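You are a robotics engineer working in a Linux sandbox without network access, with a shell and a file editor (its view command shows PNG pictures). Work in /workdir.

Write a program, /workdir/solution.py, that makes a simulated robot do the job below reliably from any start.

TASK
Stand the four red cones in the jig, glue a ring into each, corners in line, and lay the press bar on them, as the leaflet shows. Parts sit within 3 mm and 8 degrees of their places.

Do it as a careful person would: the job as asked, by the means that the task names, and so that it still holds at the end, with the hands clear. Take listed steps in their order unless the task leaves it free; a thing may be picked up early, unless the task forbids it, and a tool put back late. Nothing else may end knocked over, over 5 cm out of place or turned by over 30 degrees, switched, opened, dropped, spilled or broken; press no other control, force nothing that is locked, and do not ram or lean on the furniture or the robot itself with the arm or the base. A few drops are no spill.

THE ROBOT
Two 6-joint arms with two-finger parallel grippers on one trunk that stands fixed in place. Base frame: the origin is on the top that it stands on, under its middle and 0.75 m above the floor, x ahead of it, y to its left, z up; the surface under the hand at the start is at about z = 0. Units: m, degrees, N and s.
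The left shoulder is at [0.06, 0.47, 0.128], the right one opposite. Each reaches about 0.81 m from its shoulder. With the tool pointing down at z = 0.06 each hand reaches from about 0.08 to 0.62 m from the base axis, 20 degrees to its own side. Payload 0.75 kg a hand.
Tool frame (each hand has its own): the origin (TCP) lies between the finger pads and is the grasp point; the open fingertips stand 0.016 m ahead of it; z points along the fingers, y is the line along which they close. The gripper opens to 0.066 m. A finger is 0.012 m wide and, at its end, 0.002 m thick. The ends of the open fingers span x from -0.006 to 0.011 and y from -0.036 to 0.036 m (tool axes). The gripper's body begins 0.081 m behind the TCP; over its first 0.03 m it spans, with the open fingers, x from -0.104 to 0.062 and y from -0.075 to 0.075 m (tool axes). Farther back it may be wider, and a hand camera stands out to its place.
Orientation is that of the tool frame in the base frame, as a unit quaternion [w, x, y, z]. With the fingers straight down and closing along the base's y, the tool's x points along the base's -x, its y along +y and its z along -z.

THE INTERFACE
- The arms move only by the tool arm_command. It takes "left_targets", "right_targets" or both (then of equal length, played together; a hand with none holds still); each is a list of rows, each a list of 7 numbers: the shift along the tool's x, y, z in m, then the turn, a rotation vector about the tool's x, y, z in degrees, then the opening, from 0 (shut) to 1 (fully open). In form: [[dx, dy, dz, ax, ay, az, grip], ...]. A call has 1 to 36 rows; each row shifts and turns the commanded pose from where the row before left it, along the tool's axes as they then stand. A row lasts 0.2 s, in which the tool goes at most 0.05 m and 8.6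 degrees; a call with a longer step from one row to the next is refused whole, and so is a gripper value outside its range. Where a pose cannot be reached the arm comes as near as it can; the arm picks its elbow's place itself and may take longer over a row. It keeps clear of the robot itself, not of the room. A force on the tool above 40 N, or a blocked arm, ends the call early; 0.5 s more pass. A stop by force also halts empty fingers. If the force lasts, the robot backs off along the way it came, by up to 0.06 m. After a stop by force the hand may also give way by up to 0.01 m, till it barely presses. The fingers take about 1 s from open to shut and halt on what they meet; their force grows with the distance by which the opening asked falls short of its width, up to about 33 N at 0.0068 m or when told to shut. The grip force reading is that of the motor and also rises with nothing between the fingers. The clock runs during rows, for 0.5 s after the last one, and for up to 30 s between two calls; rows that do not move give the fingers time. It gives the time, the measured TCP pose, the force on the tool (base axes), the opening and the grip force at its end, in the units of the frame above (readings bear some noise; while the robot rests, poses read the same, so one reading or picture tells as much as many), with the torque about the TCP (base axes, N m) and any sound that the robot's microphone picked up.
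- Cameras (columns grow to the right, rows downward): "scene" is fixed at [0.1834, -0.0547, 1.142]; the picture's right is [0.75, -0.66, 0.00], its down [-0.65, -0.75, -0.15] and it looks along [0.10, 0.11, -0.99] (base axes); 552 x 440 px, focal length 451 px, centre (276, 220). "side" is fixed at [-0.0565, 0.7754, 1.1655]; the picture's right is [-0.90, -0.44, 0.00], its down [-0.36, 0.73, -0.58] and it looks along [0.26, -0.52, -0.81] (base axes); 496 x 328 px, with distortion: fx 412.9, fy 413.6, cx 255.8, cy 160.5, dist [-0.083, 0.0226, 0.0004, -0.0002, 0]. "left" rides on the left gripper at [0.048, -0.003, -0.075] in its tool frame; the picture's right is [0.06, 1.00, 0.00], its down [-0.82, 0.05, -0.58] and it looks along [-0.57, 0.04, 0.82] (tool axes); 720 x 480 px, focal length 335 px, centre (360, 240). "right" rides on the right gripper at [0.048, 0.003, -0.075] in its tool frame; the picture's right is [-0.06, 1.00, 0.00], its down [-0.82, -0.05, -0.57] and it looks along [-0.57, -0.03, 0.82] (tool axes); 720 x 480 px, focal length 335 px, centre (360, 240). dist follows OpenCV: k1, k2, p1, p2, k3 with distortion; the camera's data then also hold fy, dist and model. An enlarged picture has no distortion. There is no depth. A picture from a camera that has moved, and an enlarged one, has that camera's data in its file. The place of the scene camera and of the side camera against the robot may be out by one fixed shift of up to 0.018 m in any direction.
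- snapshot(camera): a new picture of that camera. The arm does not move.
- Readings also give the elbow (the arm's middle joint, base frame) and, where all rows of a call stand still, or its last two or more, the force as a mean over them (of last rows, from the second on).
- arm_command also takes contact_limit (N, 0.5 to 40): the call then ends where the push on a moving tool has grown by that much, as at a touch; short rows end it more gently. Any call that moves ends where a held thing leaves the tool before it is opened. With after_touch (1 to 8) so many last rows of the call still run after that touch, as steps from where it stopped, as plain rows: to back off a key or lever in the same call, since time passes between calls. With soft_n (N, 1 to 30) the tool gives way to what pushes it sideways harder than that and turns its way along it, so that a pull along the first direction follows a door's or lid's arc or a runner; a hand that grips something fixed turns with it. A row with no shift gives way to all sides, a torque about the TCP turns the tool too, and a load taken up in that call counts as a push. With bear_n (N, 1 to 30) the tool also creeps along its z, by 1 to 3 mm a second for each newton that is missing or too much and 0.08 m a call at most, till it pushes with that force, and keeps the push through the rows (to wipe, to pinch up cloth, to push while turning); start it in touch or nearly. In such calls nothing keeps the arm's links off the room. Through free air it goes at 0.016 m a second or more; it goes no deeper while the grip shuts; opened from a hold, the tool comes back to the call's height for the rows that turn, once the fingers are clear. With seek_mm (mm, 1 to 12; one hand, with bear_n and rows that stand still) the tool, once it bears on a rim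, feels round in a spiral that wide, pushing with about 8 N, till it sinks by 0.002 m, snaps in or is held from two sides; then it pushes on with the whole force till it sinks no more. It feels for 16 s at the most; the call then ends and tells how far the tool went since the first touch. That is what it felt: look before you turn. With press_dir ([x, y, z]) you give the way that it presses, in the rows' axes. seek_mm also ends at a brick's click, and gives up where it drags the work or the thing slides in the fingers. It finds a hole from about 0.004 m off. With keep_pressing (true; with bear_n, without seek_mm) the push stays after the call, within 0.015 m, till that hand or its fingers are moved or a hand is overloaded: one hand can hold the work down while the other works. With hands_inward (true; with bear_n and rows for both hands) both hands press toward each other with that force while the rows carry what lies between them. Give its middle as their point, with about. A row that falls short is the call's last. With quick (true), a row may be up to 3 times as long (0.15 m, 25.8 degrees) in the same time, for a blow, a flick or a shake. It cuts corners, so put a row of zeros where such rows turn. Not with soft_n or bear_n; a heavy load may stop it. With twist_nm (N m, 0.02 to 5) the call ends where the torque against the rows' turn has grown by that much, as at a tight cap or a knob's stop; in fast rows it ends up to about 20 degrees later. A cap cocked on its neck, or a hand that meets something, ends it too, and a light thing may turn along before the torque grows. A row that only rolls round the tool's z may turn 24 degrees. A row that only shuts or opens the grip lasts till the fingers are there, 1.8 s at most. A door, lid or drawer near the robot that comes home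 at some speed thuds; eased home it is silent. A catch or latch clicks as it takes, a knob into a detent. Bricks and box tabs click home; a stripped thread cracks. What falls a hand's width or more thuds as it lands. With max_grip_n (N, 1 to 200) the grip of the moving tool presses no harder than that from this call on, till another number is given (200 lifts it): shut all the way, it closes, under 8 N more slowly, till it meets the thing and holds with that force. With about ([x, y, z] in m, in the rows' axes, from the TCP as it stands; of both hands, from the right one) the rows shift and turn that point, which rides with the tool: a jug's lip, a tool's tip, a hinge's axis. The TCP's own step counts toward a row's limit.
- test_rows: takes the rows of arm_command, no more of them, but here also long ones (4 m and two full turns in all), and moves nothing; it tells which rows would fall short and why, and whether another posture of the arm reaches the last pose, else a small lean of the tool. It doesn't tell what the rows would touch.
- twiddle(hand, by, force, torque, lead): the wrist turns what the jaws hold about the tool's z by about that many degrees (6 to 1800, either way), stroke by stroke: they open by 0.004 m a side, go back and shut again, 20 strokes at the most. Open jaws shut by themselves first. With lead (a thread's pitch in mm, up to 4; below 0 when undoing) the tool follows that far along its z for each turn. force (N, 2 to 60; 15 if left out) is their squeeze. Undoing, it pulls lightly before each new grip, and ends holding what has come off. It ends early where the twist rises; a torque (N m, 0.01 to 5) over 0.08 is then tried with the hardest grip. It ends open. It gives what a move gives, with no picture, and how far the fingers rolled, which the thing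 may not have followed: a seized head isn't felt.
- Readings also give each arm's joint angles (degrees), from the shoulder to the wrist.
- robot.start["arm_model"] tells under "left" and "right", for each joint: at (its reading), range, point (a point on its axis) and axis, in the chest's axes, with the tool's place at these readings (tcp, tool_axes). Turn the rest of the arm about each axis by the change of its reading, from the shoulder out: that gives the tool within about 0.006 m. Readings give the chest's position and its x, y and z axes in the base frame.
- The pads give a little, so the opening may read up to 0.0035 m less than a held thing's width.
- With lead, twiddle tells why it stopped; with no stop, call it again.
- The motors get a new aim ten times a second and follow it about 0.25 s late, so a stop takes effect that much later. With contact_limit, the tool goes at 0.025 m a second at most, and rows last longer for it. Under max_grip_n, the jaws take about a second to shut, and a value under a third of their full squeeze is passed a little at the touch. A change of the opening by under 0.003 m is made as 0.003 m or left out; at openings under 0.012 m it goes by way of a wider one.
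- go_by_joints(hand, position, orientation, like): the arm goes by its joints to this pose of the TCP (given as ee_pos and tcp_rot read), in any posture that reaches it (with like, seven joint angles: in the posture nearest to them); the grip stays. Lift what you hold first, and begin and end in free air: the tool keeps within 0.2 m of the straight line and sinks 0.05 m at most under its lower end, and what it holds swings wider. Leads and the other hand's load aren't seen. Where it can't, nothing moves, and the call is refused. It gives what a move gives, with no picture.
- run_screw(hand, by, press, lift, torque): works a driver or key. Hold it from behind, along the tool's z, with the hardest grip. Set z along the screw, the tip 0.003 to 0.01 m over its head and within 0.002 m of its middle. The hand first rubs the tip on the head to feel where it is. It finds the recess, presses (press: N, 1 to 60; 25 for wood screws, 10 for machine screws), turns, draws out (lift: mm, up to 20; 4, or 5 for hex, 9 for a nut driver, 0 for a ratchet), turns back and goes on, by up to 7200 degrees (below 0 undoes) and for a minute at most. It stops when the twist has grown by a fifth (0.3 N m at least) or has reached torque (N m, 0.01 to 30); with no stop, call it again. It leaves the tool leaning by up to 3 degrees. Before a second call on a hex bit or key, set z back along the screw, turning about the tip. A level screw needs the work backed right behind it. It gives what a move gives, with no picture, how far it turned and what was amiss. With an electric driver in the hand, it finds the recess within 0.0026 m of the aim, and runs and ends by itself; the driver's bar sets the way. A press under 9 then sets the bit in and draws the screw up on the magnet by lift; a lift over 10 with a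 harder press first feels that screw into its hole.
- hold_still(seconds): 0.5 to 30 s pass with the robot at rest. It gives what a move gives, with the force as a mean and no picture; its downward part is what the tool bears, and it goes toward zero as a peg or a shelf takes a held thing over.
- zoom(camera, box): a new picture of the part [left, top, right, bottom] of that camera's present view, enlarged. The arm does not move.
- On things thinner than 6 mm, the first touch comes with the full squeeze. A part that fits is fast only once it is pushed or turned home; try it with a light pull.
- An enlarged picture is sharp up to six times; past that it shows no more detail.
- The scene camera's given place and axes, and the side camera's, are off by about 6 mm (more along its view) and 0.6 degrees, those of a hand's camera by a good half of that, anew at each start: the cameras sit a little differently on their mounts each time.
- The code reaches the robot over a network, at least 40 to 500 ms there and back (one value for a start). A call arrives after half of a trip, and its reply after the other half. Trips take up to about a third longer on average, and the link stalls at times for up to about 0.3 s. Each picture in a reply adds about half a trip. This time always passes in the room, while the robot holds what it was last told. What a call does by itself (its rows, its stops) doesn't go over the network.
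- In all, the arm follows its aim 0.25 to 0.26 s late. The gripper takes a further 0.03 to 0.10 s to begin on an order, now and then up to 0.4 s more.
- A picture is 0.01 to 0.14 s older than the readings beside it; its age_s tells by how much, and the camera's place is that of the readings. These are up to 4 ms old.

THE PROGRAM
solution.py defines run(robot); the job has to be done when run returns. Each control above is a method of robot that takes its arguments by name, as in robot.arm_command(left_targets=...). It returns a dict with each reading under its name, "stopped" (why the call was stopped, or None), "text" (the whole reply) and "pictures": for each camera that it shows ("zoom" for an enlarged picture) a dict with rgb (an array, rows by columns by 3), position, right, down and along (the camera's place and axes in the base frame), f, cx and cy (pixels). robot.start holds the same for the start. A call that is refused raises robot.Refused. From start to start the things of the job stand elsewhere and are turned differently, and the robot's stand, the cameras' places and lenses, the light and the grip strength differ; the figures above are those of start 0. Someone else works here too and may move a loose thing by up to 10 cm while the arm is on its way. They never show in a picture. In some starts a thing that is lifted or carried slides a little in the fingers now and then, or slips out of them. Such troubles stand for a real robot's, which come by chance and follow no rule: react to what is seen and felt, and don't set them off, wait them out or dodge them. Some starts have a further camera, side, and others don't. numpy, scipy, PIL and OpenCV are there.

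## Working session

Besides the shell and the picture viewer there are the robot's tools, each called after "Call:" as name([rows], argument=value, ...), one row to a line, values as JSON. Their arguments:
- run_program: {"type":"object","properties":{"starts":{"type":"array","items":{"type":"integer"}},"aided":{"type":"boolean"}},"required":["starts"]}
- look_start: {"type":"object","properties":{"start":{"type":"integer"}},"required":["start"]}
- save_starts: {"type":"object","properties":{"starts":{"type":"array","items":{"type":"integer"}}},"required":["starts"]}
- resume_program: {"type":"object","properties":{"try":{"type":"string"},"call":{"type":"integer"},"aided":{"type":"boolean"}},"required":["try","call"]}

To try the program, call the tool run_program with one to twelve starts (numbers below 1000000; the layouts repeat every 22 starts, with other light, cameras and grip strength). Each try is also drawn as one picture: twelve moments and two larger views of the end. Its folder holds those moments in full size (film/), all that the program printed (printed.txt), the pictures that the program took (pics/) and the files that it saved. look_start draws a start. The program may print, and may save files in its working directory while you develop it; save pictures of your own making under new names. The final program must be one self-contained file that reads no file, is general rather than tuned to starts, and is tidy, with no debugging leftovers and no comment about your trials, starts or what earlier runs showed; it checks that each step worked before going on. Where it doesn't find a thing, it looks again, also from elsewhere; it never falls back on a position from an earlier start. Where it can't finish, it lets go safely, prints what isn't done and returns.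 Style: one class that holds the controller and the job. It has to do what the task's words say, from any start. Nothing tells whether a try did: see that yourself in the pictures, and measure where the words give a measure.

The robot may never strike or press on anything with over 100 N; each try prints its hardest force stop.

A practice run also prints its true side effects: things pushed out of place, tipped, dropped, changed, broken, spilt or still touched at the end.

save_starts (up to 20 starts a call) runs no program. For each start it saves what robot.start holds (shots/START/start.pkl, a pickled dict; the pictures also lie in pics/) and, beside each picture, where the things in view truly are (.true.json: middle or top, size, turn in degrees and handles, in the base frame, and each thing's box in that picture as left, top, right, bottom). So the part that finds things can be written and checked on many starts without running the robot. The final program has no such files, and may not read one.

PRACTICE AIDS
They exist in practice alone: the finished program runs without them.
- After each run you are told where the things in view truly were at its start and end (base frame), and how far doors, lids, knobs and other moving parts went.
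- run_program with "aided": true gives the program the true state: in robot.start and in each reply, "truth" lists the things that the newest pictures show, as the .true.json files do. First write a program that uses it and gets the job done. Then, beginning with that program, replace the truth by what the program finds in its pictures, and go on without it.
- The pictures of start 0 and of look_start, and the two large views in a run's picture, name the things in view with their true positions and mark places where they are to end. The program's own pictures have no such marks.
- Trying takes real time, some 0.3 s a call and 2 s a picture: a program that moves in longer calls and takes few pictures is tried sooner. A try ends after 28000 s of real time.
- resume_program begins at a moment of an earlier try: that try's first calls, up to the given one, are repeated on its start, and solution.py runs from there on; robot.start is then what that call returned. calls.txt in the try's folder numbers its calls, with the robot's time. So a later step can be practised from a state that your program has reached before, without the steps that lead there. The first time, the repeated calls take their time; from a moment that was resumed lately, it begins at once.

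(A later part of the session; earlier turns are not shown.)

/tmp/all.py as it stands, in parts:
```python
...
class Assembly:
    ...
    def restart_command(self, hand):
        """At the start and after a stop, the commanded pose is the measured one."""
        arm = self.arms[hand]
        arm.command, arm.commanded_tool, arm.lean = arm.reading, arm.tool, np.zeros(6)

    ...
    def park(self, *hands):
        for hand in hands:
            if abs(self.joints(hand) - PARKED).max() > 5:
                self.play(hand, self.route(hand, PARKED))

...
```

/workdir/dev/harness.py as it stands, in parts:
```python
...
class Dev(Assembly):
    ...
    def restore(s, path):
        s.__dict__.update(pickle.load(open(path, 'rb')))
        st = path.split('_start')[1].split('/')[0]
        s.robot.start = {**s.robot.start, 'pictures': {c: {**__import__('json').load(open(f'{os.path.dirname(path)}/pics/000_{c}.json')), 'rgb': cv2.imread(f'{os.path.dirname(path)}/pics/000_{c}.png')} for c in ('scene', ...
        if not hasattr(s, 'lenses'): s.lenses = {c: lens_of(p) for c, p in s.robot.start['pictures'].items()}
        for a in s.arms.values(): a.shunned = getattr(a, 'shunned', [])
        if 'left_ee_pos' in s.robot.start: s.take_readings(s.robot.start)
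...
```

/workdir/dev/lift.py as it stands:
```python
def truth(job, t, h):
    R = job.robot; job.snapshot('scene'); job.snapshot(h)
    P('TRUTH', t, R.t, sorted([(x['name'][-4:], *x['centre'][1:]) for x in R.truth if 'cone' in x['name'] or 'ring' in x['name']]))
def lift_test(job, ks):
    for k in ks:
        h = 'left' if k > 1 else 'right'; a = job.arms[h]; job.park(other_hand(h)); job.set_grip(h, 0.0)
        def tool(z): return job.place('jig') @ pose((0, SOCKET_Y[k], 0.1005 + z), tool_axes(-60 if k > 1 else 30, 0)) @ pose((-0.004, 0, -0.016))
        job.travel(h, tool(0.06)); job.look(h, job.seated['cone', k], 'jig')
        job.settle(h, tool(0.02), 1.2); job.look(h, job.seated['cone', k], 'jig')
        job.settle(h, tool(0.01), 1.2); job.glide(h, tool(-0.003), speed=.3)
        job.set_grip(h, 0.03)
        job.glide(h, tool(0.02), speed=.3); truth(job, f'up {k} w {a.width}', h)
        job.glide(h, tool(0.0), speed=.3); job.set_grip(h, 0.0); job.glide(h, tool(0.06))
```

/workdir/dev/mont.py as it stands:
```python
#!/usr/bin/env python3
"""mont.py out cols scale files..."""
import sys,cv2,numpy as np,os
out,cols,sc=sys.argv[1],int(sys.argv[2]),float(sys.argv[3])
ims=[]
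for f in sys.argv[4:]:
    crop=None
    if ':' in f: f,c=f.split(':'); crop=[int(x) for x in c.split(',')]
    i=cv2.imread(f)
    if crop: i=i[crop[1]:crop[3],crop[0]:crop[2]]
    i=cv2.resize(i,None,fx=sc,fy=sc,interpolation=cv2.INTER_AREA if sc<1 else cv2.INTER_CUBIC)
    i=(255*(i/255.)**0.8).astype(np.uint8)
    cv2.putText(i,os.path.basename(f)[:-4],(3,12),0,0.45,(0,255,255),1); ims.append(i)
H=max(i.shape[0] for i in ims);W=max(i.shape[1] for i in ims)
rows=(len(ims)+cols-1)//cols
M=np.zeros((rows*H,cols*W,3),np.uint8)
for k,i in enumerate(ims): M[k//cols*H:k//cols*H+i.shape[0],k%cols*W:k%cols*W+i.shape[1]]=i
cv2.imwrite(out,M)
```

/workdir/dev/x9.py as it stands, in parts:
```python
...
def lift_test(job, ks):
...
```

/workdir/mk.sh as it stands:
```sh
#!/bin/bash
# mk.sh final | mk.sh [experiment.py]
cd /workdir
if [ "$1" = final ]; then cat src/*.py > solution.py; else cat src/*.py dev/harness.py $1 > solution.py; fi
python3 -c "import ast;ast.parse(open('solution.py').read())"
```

```bash
cd /workdir && grep -E "TRUTH|Trace|Error| AT " runs/035_start12/log.txt | cut -c1-300
```

```text
[1 890s]  AT bar [-0.25 -0.16 36.77] rot [ 0.75  0.04 -0.07] miss 8.8 F [5.0, -13.9, -0.9]
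[2 891s]  AT bar [-0.98  0.17 43.91] rot [ 0.18 -0.03 -0.11] miss 1.6 F [0.3, -3.8, -7.6]
[3 892s]  AT bar [-1.02 -0.22 46.99] rot [ 0.09  0.05 -0.18] miss 2.4 F [-1.4, 0.1, -8.5]
[4 893s]  AT bar [ 0.14 29.45 63.48] rot [-0.53 -0.02  0.1 ] miss 1.9 F [4.4, -12.5, -0.9]
Traceback (most recent call last):
RuntimeError: the left arm was stopped: stopped in row 6 (left hand): the held thing left the tool; the commanded pose is now the measured one
```

```bash
cd /workdir && tail -2 runs/035_start12/calls.txt; cat dev/lift.py > dev/x9.py; cat >> dev/x9.py <<'E'
def main(job):
    job.restore('/workdir/runs/033_start12/cp_138_pick.pkl'); h = 'left'; a = job.arms[h]
    job.restart_command(h); a.load = None; del job.nodes['bar']
    job.park(h)
    lift_test(job, (2,))
E
./mk.sh dev/x9.py
```

```text
526 893.4 s arm_command
527 895.8 s arm_command
```

Call:
resume_program(try="035_start12", call=527, aided=true)

```text
start 12: the program ran to its end; ended at 932 s after 20 calls; force stops 0; side effects: gel glue is still touched; jig ring is still touched; jig cone does not stay where it was left; jig ring does not stay where it was left; picture: runs/036_start12/film.png
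truly, at the start (base frame, m): red cone middle [0.22, 0.234, 0.018], turned 95.0 degrees; cream ring middle [0.082, -0.233, 0.008], turned -175.0 degrees; red cone middle [0.22, 0.346, 0.018], turned 86.0 degrees; cream ring middle [0.213, -0.491, 0.008], turned 170.0 degrees; red cone middle [0.35, 0.236, 0.018], turned 84.0 degrees; cream ring middle [0.322, -0.376, 0.008], turned 120.0 degrees; red cone middle [0.35, 0.344, 0.018], turned 93.0 degrees; cream ring middle [0.433, -0.465, 0.008], turned 38.0 degrees; press bar middle [0.348, -0.058, 0.024], turned -91.0 degrees; brown roof middle [0.273, 0.706, 0.05], turned -60.0 degrees; gel glue bottle middle [0.476, -0.293, 0.054], turned -106.0 degrees; grey battlement middle [0.178, 0.725, 0.029], turned -90.0 degrees
truly, at the end (base frame, m): red cone middle [0.233, -0.03, 0.13], turned -29.0 degrees; cream ring middle [0.233, -0.23, 0.109], turned -150.0 degrees; red cone middle [0.233, -0.13, 0.067], turned -28.0 degrees; cream ring middle [0.233, -0.13, 0.109], turned -88.0 degrees; red cone middle [0.233, 0.07, 0.067], turned 90.0 degrees; cream ring middle [0.234, -0.031, 0.172], turned -149.0 degrees; red cone middle [0.233, -0.23, 0.067], turned 30.0 degrees; cream ring middle [0.233, 0.07, 0.109], turned 150.0 degrees; press bar middle [0.312, -0.027, 0.024], turned -89.0 degrees; gel glue bottle middle [0.28, -0.473, 0.397], turned -159.0 degrees; leaflet middle [0.556, -0.011, 0.133], turned -85.0 degrees
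```

```bash
cd /workdir && grep -E "TRUTH|Trace|Error| AT " runs/036_start12/log.txt | cut -c1-300
```

```text
TRUTH up 2 w 0.0009 922.7 [('cone', -0.23, 0.067), ('cone', -0.13, 0.067), ('cone', -0.029, 0.089), ('cone', 0.07, 0.067), ('ring', -0.23, 0.109), ('ring', -0.13, 0.109), ('ring', -0.03, 0.131), ('ring', 0.07, 0.109)]
```

```bash
cd /workdir && grep "CHECKPOINT ringin" runs/033_start12/log.txt; ./lg 033_start12 | grep "AT bottle" | cut -c1-100 | sed -n '4,45p' | awk 'NR%3==0'; cat dev/lift.py > dev/x9.py; cat >> dev/x9.py <<'E'
def main(job):
    job.restore('/workdir/runs/033_start12/cp_ringin.pkl')
    job.robot.hold_still(seconds=10)
    lift_test(job, (2,))
E
./mk.sh dev/x9.py; grep -n "" runs/033_start12/calls.txt | sed -n 462,472p
```

```text
[85 684s] CHECKPOINT ringin call 85
[41 619s] AT bottle [24.44 0.47 2.52] rot [151.35 -39.48 -62.65] miss 5.5 F [0.6, 0.1, -3.6]
[44 623s] AT bottle [27.53 15.68 3.84] rot [151.06 -39.43 -62.83] miss 4.4 F [0.5, 2.0, -4.1]
[47 627s] AT bottle [13.07 20.53 4.06] rot [151.36 -39.84 -62.43] miss 4.0 F [0.0, 0.5, -4.5]
[50 631s] AT bottle [-0.41 31.27 2.25] rot [151.42 -39.31 -62.68] miss 5.7 F [0.5, 0.8, -3.9]
[53 635s] AT bottle [-12.71 21.69 2.56] rot [151.58 -39.79 -62.68] miss 5.1 F [0.9, 1.3, -3.2]
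[56 638s] AT bottle [-28.57 16.92 3.43] rot [151.31 -39.8 -62.79] miss 4.8 F [-0.5, 0.2, -3.7]
[59 642s] AT bottle [-26.03 -1.33 2.09] rot [151.1 -39.82 -62.33] miss 6.1 F [0.2, -1.0, -4.5]
[62 646s] AT bottle [-27.63 -15.86 3.1] rot [151.59 -39.4 -62.68] miss 4.7 F [0.1, 0.5, -3.8]
[65 650s] AT bottle [-13.06 -22.14 2.57] rot [151.28 -39.53 -62.72] miss 5.4 F [0.2, -0.6, -3.3]
[68 654s] AT bottle [-0.44 -31.33 4.49] rot [151.5 -39.29 -62.7] miss 3.5 F [1.0, -0.4, -3.8]
[71 658s] AT bottle [11.87 -21.49 4.76] rot [151.57 -39.52 -62.59] miss 3.1 F [0.0, 0.6, -3.9]
[74 662s] AT bottle [26.72 -15.9 4.51] rot [151.43 -39.77 -62.49] miss 3.4 F [0.2, 2.9, -3.6]
462:462 675.7 s arm_command
463:463 675.8 s snapshot
464:464 677.0 s arm_command
465:465 678.0 s arm_command
466:466 679.4 s arm_command
467:467 680.6 s arm_command
468:468 682.4 s arm_command
469:469 683.8 s arm_command
470:470 686.6 s arm_command
471:471 686.7 s snapshot
472:472 689.2 s arm_command
```

Call:
resume_program(try="033_start12", call=469, aided=true)

```text
start 12: the program ran to its end; ended at 720 s after 21 calls; force stops 0; side effects: gel glue is still touched; picture: runs/037_start12/film.png
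truly, at the start (base frame, m): red cone middle [0.22, 0.234, 0.018], turned 95.0 degrees; cream ring middle [0.082, -0.233, 0.008], turned -175.0 degrees; red cone middle [0.22, 0.346, 0.018], turned 86.0 degrees; cream ring middle [0.213, -0.491, 0.008], turned 170.0 degrees; red cone middle [0.35, 0.236, 0.018], turned 84.0 degrees; cream ring middle [0.322, -0.376, 0.008], turned 120.0 degrees; red cone middle [0.35, 0.344, 0.018], turned 93.0 degrees; cream ring middle [0.433, -0.465, 0.008], turned 38.0 degrees; press bar middle [0.348, -0.058, 0.024], turned -91.0 degrees; brown roof middle [0.273, 0.706, 0.05], turned -60.0 degrees; gel glue bottle middle [0.476, -0.293, 0.054], turned -106.0 degrees; grey battlement middle [0.178, 0.725, 0.029], turned -90.0 degrees
truly, at the end (base frame, m): red cone middle [0.233, -0.03, 0.067], turned -30.0 degrees; cream ring middle [0.234, -0.23, 0.109], turned -150.0 degrees; red cone middle [0.233, -0.13, 0.067], turned -30.0 degrees; cream ring middle [0.233, -0.13, 0.109], turned -90.0 degrees; red cone middle [0.233, 0.07, 0.067], turned 90.0 degrees; cream ring middle [0.233, -0.03, 0.109], turned -150.0 degrees; red cone middle [0.233, -0.23, 0.067], turned 30.0 degrees; cream ring middle [0.233, 0.07, 0.109], turned 151.0 degrees; press bar middle [0.348, -0.058, 0.024], turned -91.0 degrees; gel glue bottle middle [0.279, -0.472, 0.397], turned -165.0 degrees; leaflet middle [0.556, -0.011, 0.133], turned -85.0 degrees
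```

```bash
cd /workdir && grep -E "TRUTH|Trace|Error| AT " runs/037_start12/log.txt | cut -c1-300
```

```text
TRUTH up 2 w 0.0044 715.4 [('cone', -0.23, 0.067), ('cone', -0.13, 0.067), ('cone', -0.028, 0.079), ('cone', 0.07, 0.067), ('ring', -0.23, 0.109), ('ring', -0.13, 0.109), ('ring', -0.029, 0.12), ('ring', 0.07, 0.109)]
```

```bash
cd /workdir && ls runs/016_start4/pics/*zoom.png | tail -30 | xargs -n1 basename | tr '\n' ' '; python3 dev/mont.py v/a.png 2 0.9 $(ls runs/016_start4/pics/*zoom.png | tail -16 | sed -n '1p;2p;15p;16p')
```

```text
163_zoom.png 164_zoom.png 167_zoom.png 168_zoom.png 171_zoom.png 172_zoom.png 175_zoom.png 177_zoom.png 180_zoom.png 181_zoom.png 184_zoom.png 185_zoom.png 189_zoom.png 190_zoom.png 193_zoom.png 194_zoom.png 197_zoom.png 198_zoom.png 202_zoom.png 203_zoom.png 206_zoom.png 207_zoom.png 210_zoom.png 211_zoom.png 214_zoom.png 215_zoom.png 219_zoom.png 220_zoom.png 223_zoom.png 224_zoom.png 
```

View /workdir/v/a.png

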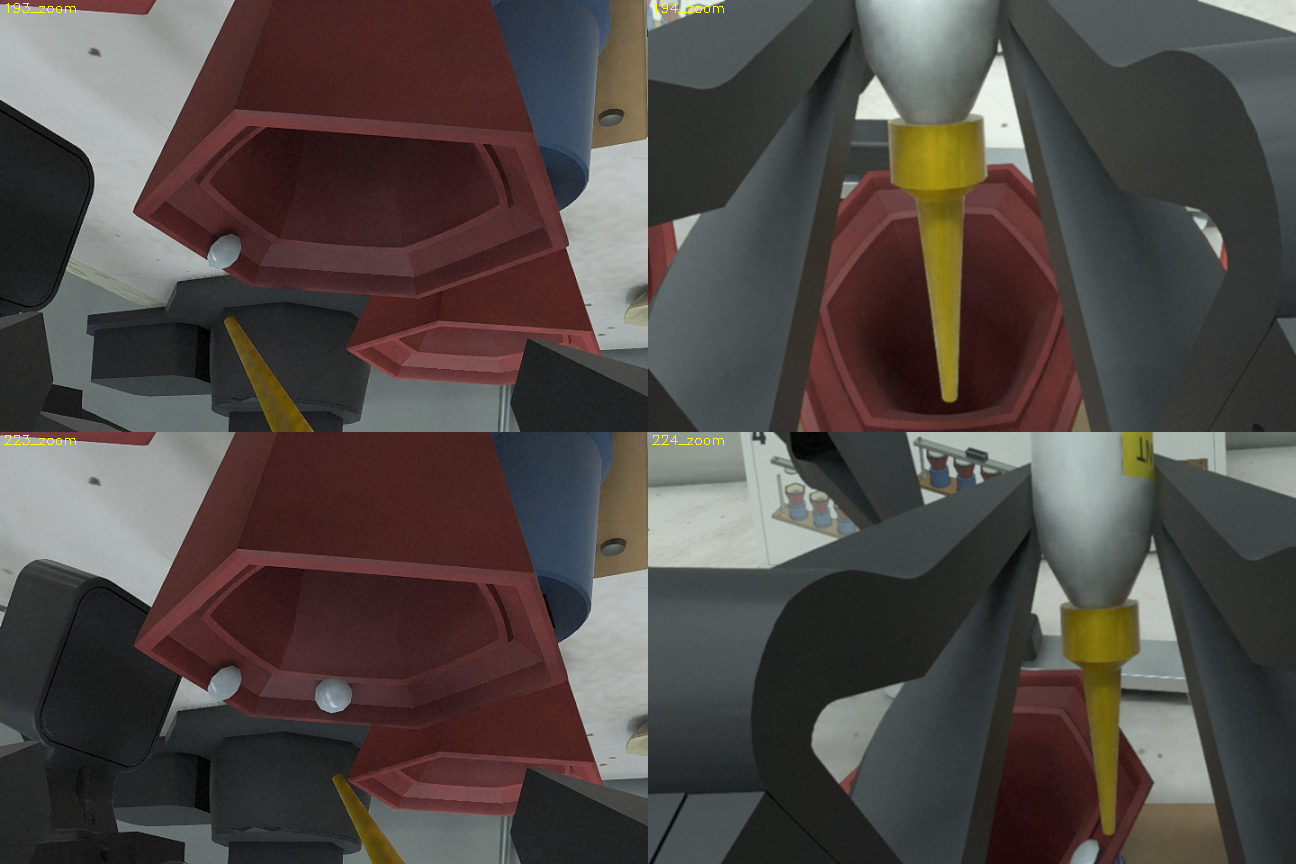

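```bash
cd /workdir && python3 - <<'E'
import cv2,numpy as np
rows=[]
for s,n in ((0,230),(3,237),(6,258),(7,240),(12,276),(15,240)):
    r=[]
    for k in range(4):
        im=cv2.imread(f'runs/024_start{s}/o{n+k:03d}_scene.jpg'); r.append(cv2.resize(im[220-75:220+75,276-75:276+75],None,fx=1.5,fy=1.5,interpolation=cv2.INTER_CUBIC))
    rows.append(np.vstack(r))
cv2.imwrite('v/a.png',np.hstack(rows))
E
```

```text
(no output)
```

View /workdir/v/a.png

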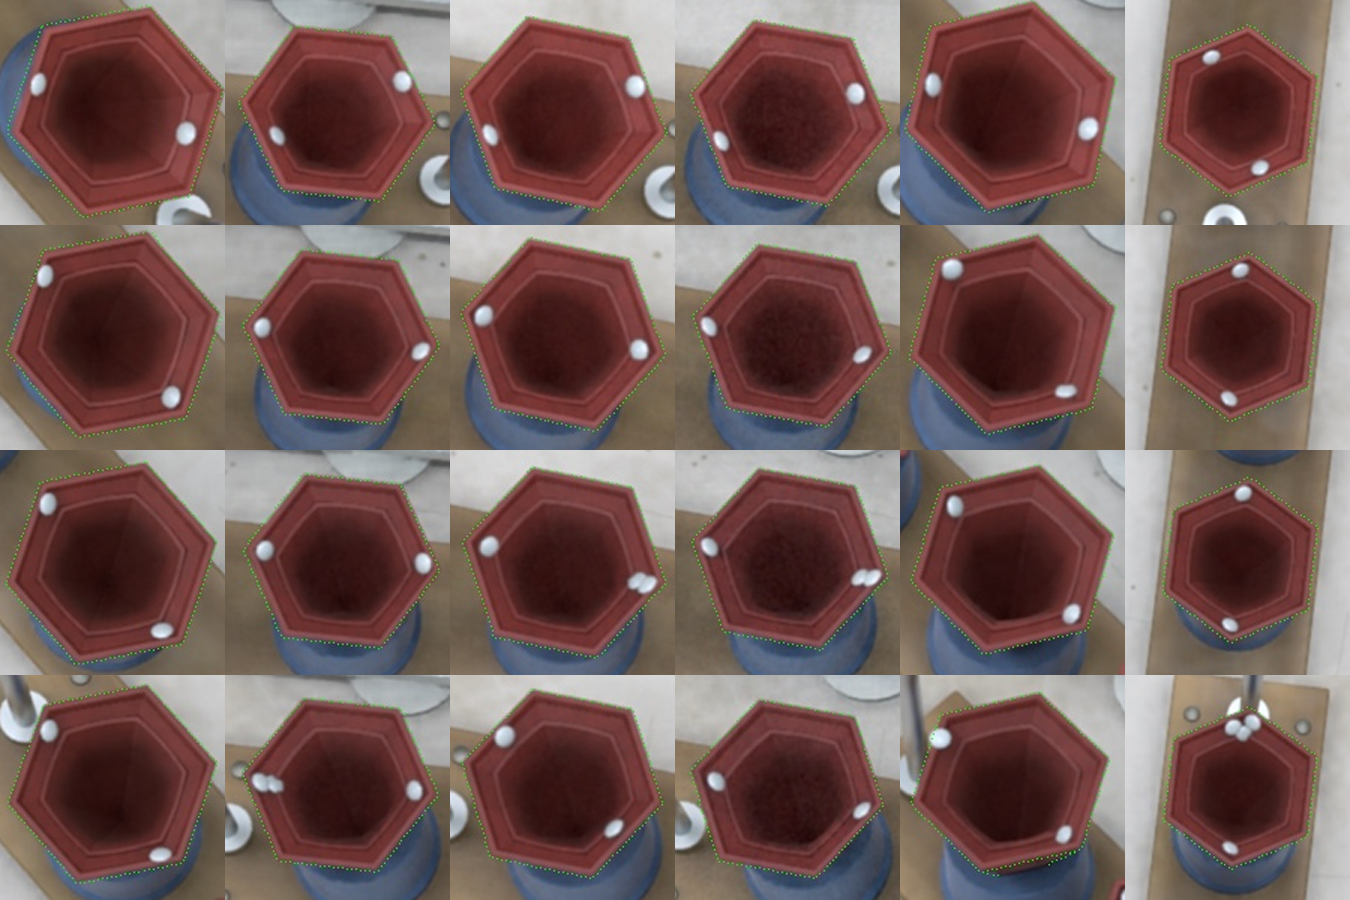

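```bash
cd /workdir && wc -l src/*.py dev/*.py && cat src/a_head.py src/b_geom.py src/c_models.py
```

```text
    15 src/a_head.py
    82 src/b_geom.py
   162 src/c_models.py
   280 src/d_vision.py
   108 src/e_arm.py
   516 src/f_core.py
   363 src/g_job.py
    24 dev/an4.py
    23 dev/an5.py
    15 dev/an6.py
    69 dev/base0.py
    12 dev/chk.py
    27 dev/col.py
    28 dev/det.py
    20 dev/e1.py
    35 dev/e2.py
    21 dev/e3.py
    15 dev/e4.py
     9 dev/e5.py
     7 dev/ed.py
    19 dev/fit2.py
    16 dev/fitbar.py
    25 dev/fitbar2.py
    19 dev/fitbottle.py
    30 dev/fitcone.py
    33 dev/fitfinger.py
    33 dev/fitjig0.py
    12 dev/fitjig1.py
    44 dev/fitring.py
    10 dev/fitring2.py
   108 dev/harness.py
    15 dev/lib.py
    13 dev/lift.py
    18 dev/mont.py
    12 dev/mount.py
    25 dev/off.py
   297 dev/old_g_job.py
    36 dev/plan1.py
    32 dev/plan2.py
    19 dev/plan3.py
    10 dev/plan4.py
    13 dev/plan5.py
    22 dev/plan6.py
    14 dev/plan7.py
    23 dev/prof.py
    15 dev/rail.py
    20 dev/rect.py
    24 dev/shape.py
     4 dev/t1.py
   113 dev/v0.py
     9 dev/x1.py
    35 dev/x2.py
    22 dev/x3.py
     9 dev/x4.py
    14 dev/x5.py
    20 dev/x6.py
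     4 dev/x7.py
    15 dev/x8.py
    17 dev/x9.py
    21 dev/x_play.py
  3071 total
"""Stand four cones in the jig, glue a ring into each and lay the press bar on them.

Every part is found by fitting the edges of a solid model to the pictures. The same fits
calibrate the arms, whose readings differ from where the hands truly are.
Lengths are in metres, angles in degrees; a twist is three degrees and three millimetres.
"""
import itertools
from functools import partial
from types import SimpleNamespace as Record

import cv2
import numpy as np
from scipy.spatial import ConvexHull
from scipy.spatial.transform import Rotation

# ---------------------------------------------------------------- geometry

X, Y, Z = np.eye(3)
inv = np.linalg.inv
norm = np.linalg.norm


def turn(vector):
    """Rotation matrix of a rotation vector."""
    return Rotation.from_rotvec(np.asarray(vector, float), degrees=True).as_matrix()


def rotvec(matrix):
    return Rotation.from_matrix(matrix[:3, :3]).as_rotvec(degrees=True)


def pose(position=(0, 0, 0), rotation=np.eye(3)):
    frame = np.eye(4)
    frame[:3, :3], frame[:3, 3] = rotation, position
    return frame


def spin(vector):
    return pose(rotation=turn(vector))


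def carry(frame, points):
    return np.asarray(points) @ frame[:3, :3].T + frame[:3, 3]


def from_twist(twist):
    return pose(np.asarray(twist[3:]) / 1000, turn(twist[:3]))


def to_twist(frame):
    return np.r_[rotvec(frame), frame[:3, 3] * 1000]


def adjoint(frame):
    """Maps a small twist from the given frame into its parent."""
    rotation = frame[:3, :3]
    lever = np.cross(frame[:3, 3] * 1000 * np.pi / 180, rotation.T).T
    return np.block([[rotation, np.zeros((3, 3))], [lever, rotation]])


def spread(*sigmas):
    """Covariance of independent errors."""
    return np.diag(np.square(np.maximum(sigmas, 1e-3)))


def heading(vector):
    return np.degrees(np.arctan2(vector[1], vector[0]))


def angle_between(a, b):
    return np.degrees(np.arctan2(norm(np.cross(a, b)), np.dot(a, b)))


def wrap(angle, period=360.0):
    return (angle + period / 2) % period - period / 2


def tool_axes(yaw, pitch=0.0, roll=0.0):
    """Fingers down, leant forward by pitch toward the heading yaw, then rolled."""
    return turn(yaw * Z) @ turn((180 - pitch) * Y) @ turn(roll * Z)


def raised(frame, height):
    return pose(height * Z) @ frame


def ramp(value, low, high):
    return np.clip((value - low) / (high - low), 0, 1)


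def between(first, last, count):
    """So many poses along the straight way from the first to the last, which is among them."""
    shift, swing = last[:3, 3] - first[:3, 3], rotvec(inv(first) @ last)
    return [pose(first[:3, 3] + share * shift, first[:3, :3] @ turn(share * swing))
            for share in np.arange(1, count + 1) / count]


# ---------------------------------------------------------------- solid models (given in mm)

def circle(radius, z, count=24, y=0.0, phase=0.0, depth=None):
    angles = np.radians(phase + np.arange(count) * 360 / count)
    return np.c_[radius * np.cos(angles), y + (depth or radius) * np.sin(angles), np.full(count, z)]


def hexagon(radius, z, y=0.0):
    """Corners on the y axis, flats facing x."""
    return circle(radius, z, 6, y, 30)


def block(xs, ys, zs):
    return np.array([[x, y, z] for x in xs for y in ys for z in zs], float)


def solid(colour, *points, marks=(), drawn=None, creases=True):
    """Convex hull of the points with its edges; marks are closed lines on its upper face.

    drawn picks, by their two ends, the edges that are modelled well enough to be fitted.
    Without creases, only the outline and the marks are.
    """
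    points = np.vstack(points)
    hull = ConvexHull(points)
    normals = hull.equations[:, :3]
    ends, sides = [], []
    for face, corners in enumerate(hull.simplices):
        for k, other in enumerate(hull.neighbors[face]):
            edge = points[np.delete(corners, k)]
            if other > face and normals[face] @ normals[other] < 0.99999:
                if drawn is None or drawn(edge):
                    ends.append(edge)
                    sides.append((normals[face], normals[other]))
    creased = [creases and a @ b < 0.8 for a, b in sides]
    for line in marks:
        ends += list(np.stack([line, np.roll(line, -1, 0)], 1))
        sides += [(Z, Z)] * len(line)
        creased += [True] * len(line)
    return Record(colour=colour, ends=np.reshape(ends, (-1, 2, 3)) / 1000,
                  sides=np.reshape(sides, (-1, 2, 3)), creased=np.array(creased, bool),
                  planes=np.unique(hull.equations.round(6), axis=0) / [1, 1, 1, 1000],
                  corners=points / 1000)


SOCKET_Y = np.array([-0.15, -0.05, 0.05, 0.15])
SOCKET_TOP, PIN_Y, PIN_TOP = 0.0645, 0.212, 0.155
JIG = [solid("brown", block((-42, 42), (-235, 235), (0, 12)), drawn=lambda e: e[:, 2].min() > 1)]
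JIG += [solid("blue", circle(33.6, 12, y=y), circle(29.1, 64.5, y=y),
              marks=[hexagon(21.6, 64.5, y)], drawn=lambda e: e[:, 2].max() > 13)
        for y in SOCKET_Y * 1000]
JIG += [solid("any", circle(5, 22, 16, y), circle(5, 153, 16, y), circle(4, 155, 16, y),
              drawn=lambda e: e[:, 2].max() > 23) for y in (-212, 212)]
JIG += [solid("any", circle(11, 12, y=y), circle(11, 22, y=y), drawn=lambda e: e[:, 2].max() > 13)
        for y in (-212, 212)]

# The cone's origin is the middle of its mouth, its tip on -z.
CONE = [solid("red", hexagon(41, 0), hexagon(2.3, -99))]
CONE_LYING = pose((0, 0, 0.0336), turn(71.3 * Y))

RING = [solid("cream", circle(15, 0), *(circle(radius, z, 6, phase=phase) for z in (14.5, 16)
                                        for radius, phase in ((29.8, 10), (32.6, 30), (29.8, 50))),
              marks=[circle(13.6, 5.2, 16)], drawn=lambda e: e[:, 2].min() > 14, creases=False)]

BAR = [solid("steel", block((-13.8, 13.8), (-228, 228), (12, 24)),
             marks=[circle(6.4, 24, 16, y) for y in (-212, 212)]),
       solid("slate", *(block((x - 11, 11 - x), (y - 34.8, 34.8 - y), (24, 48 - z))
                        for x, y, z in {*itertools.permutations((0, 3.3, 3.3)),
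                                        *itertools.permutations((1, 1, 3.3))}), creases=False)]
BAR += [solid("any", circle(27, 0, y=y), circle(27, 2, y=y), circle(10, 10, y=y),
              drawn=lambda e: False) for y in SOCKET_Y * 1000]

BOTTLE = [solid("any", circle(17, 0, depth=11.5), circle(17, 50, depth=11.5), circle(6.8, 63),
                drawn=lambda e: e[:, 2].max() < 1 or np.ptp(e[:, 2]) > 1),
          solid("yellow", circle(7.4, 63, 16), circle(7.4, 72, 16), circle(3.4, 75.4, 16)),
          solid("yellow", circle(3.4, 75.4, 12), circle(0.7, 108, 12))]
NOZZLE = pose((0, 0, 0.108))
HOLES = np.array([[0, -PIN_Y, 0.012], [0, PIN_Y, 0.012]])
CLOSE_UPS = {"bottle": [NOZZLE[:3, 3]], "bar": HOLES}


# What stands round the work: the robot's own pole and bases, and, from the jig, the bench's walls.
FLOOR = [solid("any", block((-300, 1000), (-1200, 1200), (-100, 0)))]
STAND = [solid("any", circle(radius, 0, 12), circle(radius, top, 12))
         for radius, top in ((24, 1100), (55, 40))]
BASE = [solid("any", circle(radius, 0, 12), circle(radius, top, 12))
        for radius, top in ((100, 22), (62, 165))]
# An arm refuses to bring its hand, by its own readings, into this room round its base.
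NO_ENTRY = [solid("any", circle(radius, 0), circle(radius, top))
            for radius, top in ((122, 73), (65, 205))]
WALLS = [solid("any", block((-700, 600), (-800, -625), (-100, 1000))),
         solid("any", block((430, 600), (-800, 1200), (-100, 1000)))]
LEAFLET = [solid("any", block((225, 430), (-310, 310), [0]), block((345, 430), (-310, 310), [250]))]


def edge_balls(parts):
    """Small balls along a model's outline, to stand for it while it is carried."""
    points = []
    for part in parts:
        for corner, other in itertools.combinations(part.corners[::1 + len(part.corners) // 14], 2):
            points += list(np.linspace(corner, other, 2 + int(norm(other - corner) / 0.02)))
    points = np.array(points)
    outermost = np.argsort(-norm(points - points.mean(0), axis=1))
    _, first = np.unique((points[outermost] / 0.02).round(), axis=0, return_index=True)
    return np.c_[points[outermost][first], np.full(len(first), 0.001)]


def kind(parts, count, colour, height, radius, headings, rest=np.eye(4), usual=0.75, least=30,
         rough=0.004):
    """A sort of thing. It shows as a patch of a colour, at a height and of a radius.

    rest is its pose on the bench under that patch, headings the turns to try, and usual the
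    share of its edges that a good fit finds. A view must show at least so many points of them.
    rough is the share by which its distance, judged by its size, may be out.
    """
    return Record(parts=parts, count=count, colour=colour, height=height, radius=radius, rest=rest,
                  headings=headings, usual=usual, least=least, rough=rough, balls=edge_balls(parts))


KINDS = {
    "jig": kind(JIG, 1, "blue", 0.05, 0.03, (0,), pose((0, 0.05, 0)), usual=0.7),
    "cone": kind(CONE, 4, "red", 0.03, 0.03, sorted(range(-180, 180, 24), key=abs),
                 pose((0.027, 0, 0)) @ CONE_LYING),
    "bar": kind(BAR, 1, "slate", 0.045, 0.014, sorted(range(-90, 90, 10), key=abs), usual=0.7),
    "ring": kind(RING, 4, "cream", 0.015, 0.028, (0, 20, 40), least=20, rough=0.015),
    "bottle": kind(BOTTLE, 1, "yellow", 0.055, 0.009, (90, 45, 135, 0), usual=0.65, least=10,
                   rough=0.06),
}


def label_of(name):
    return name.split()[0]


def kind_of(name):
    return KINDS[label_of(name)]


def names_of(label):
    count = KINDS[label].count
    return [label] if count == 1 else [f"{label} {k + 1}" for k in range(count)]


def mirrored(width, colour, points, **options):
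    """A pair of finger solids at an opening, in the tool frame."""
    points = np.array(points, float) + [0, width * 500, 0]
    return [solid(colour, points * [1, side, 1], **options) for side in (-1, 1)]


def fingertips(width):
    """The outline of the fingers' ends."""
    points = [[8.9, 0, 16], [-1.1, 0, 16], [8.9, 1.5, 16], [-1.1, 1.5, 16],
              [-10.6, 0, -45], [-10.6, 20, -45], [18.6, 0, -30], [18.6, 20, -30]]
    return mirrored(width, "dark", points, drawn=lambda e: e[:, 2].max() > 0, creases=False)


def finger_shadow(width):
    """A little more than the fingers cover in their camera's picture."""
    return mirrored(width, "dark", np.vstack([block((-2.3, 10), (-1, 2.5), [17]),
                                              block((-13, 21), (-1, 21), [-30]),
                                              block((-17, 29), (-1, 21), [-62])]))
```

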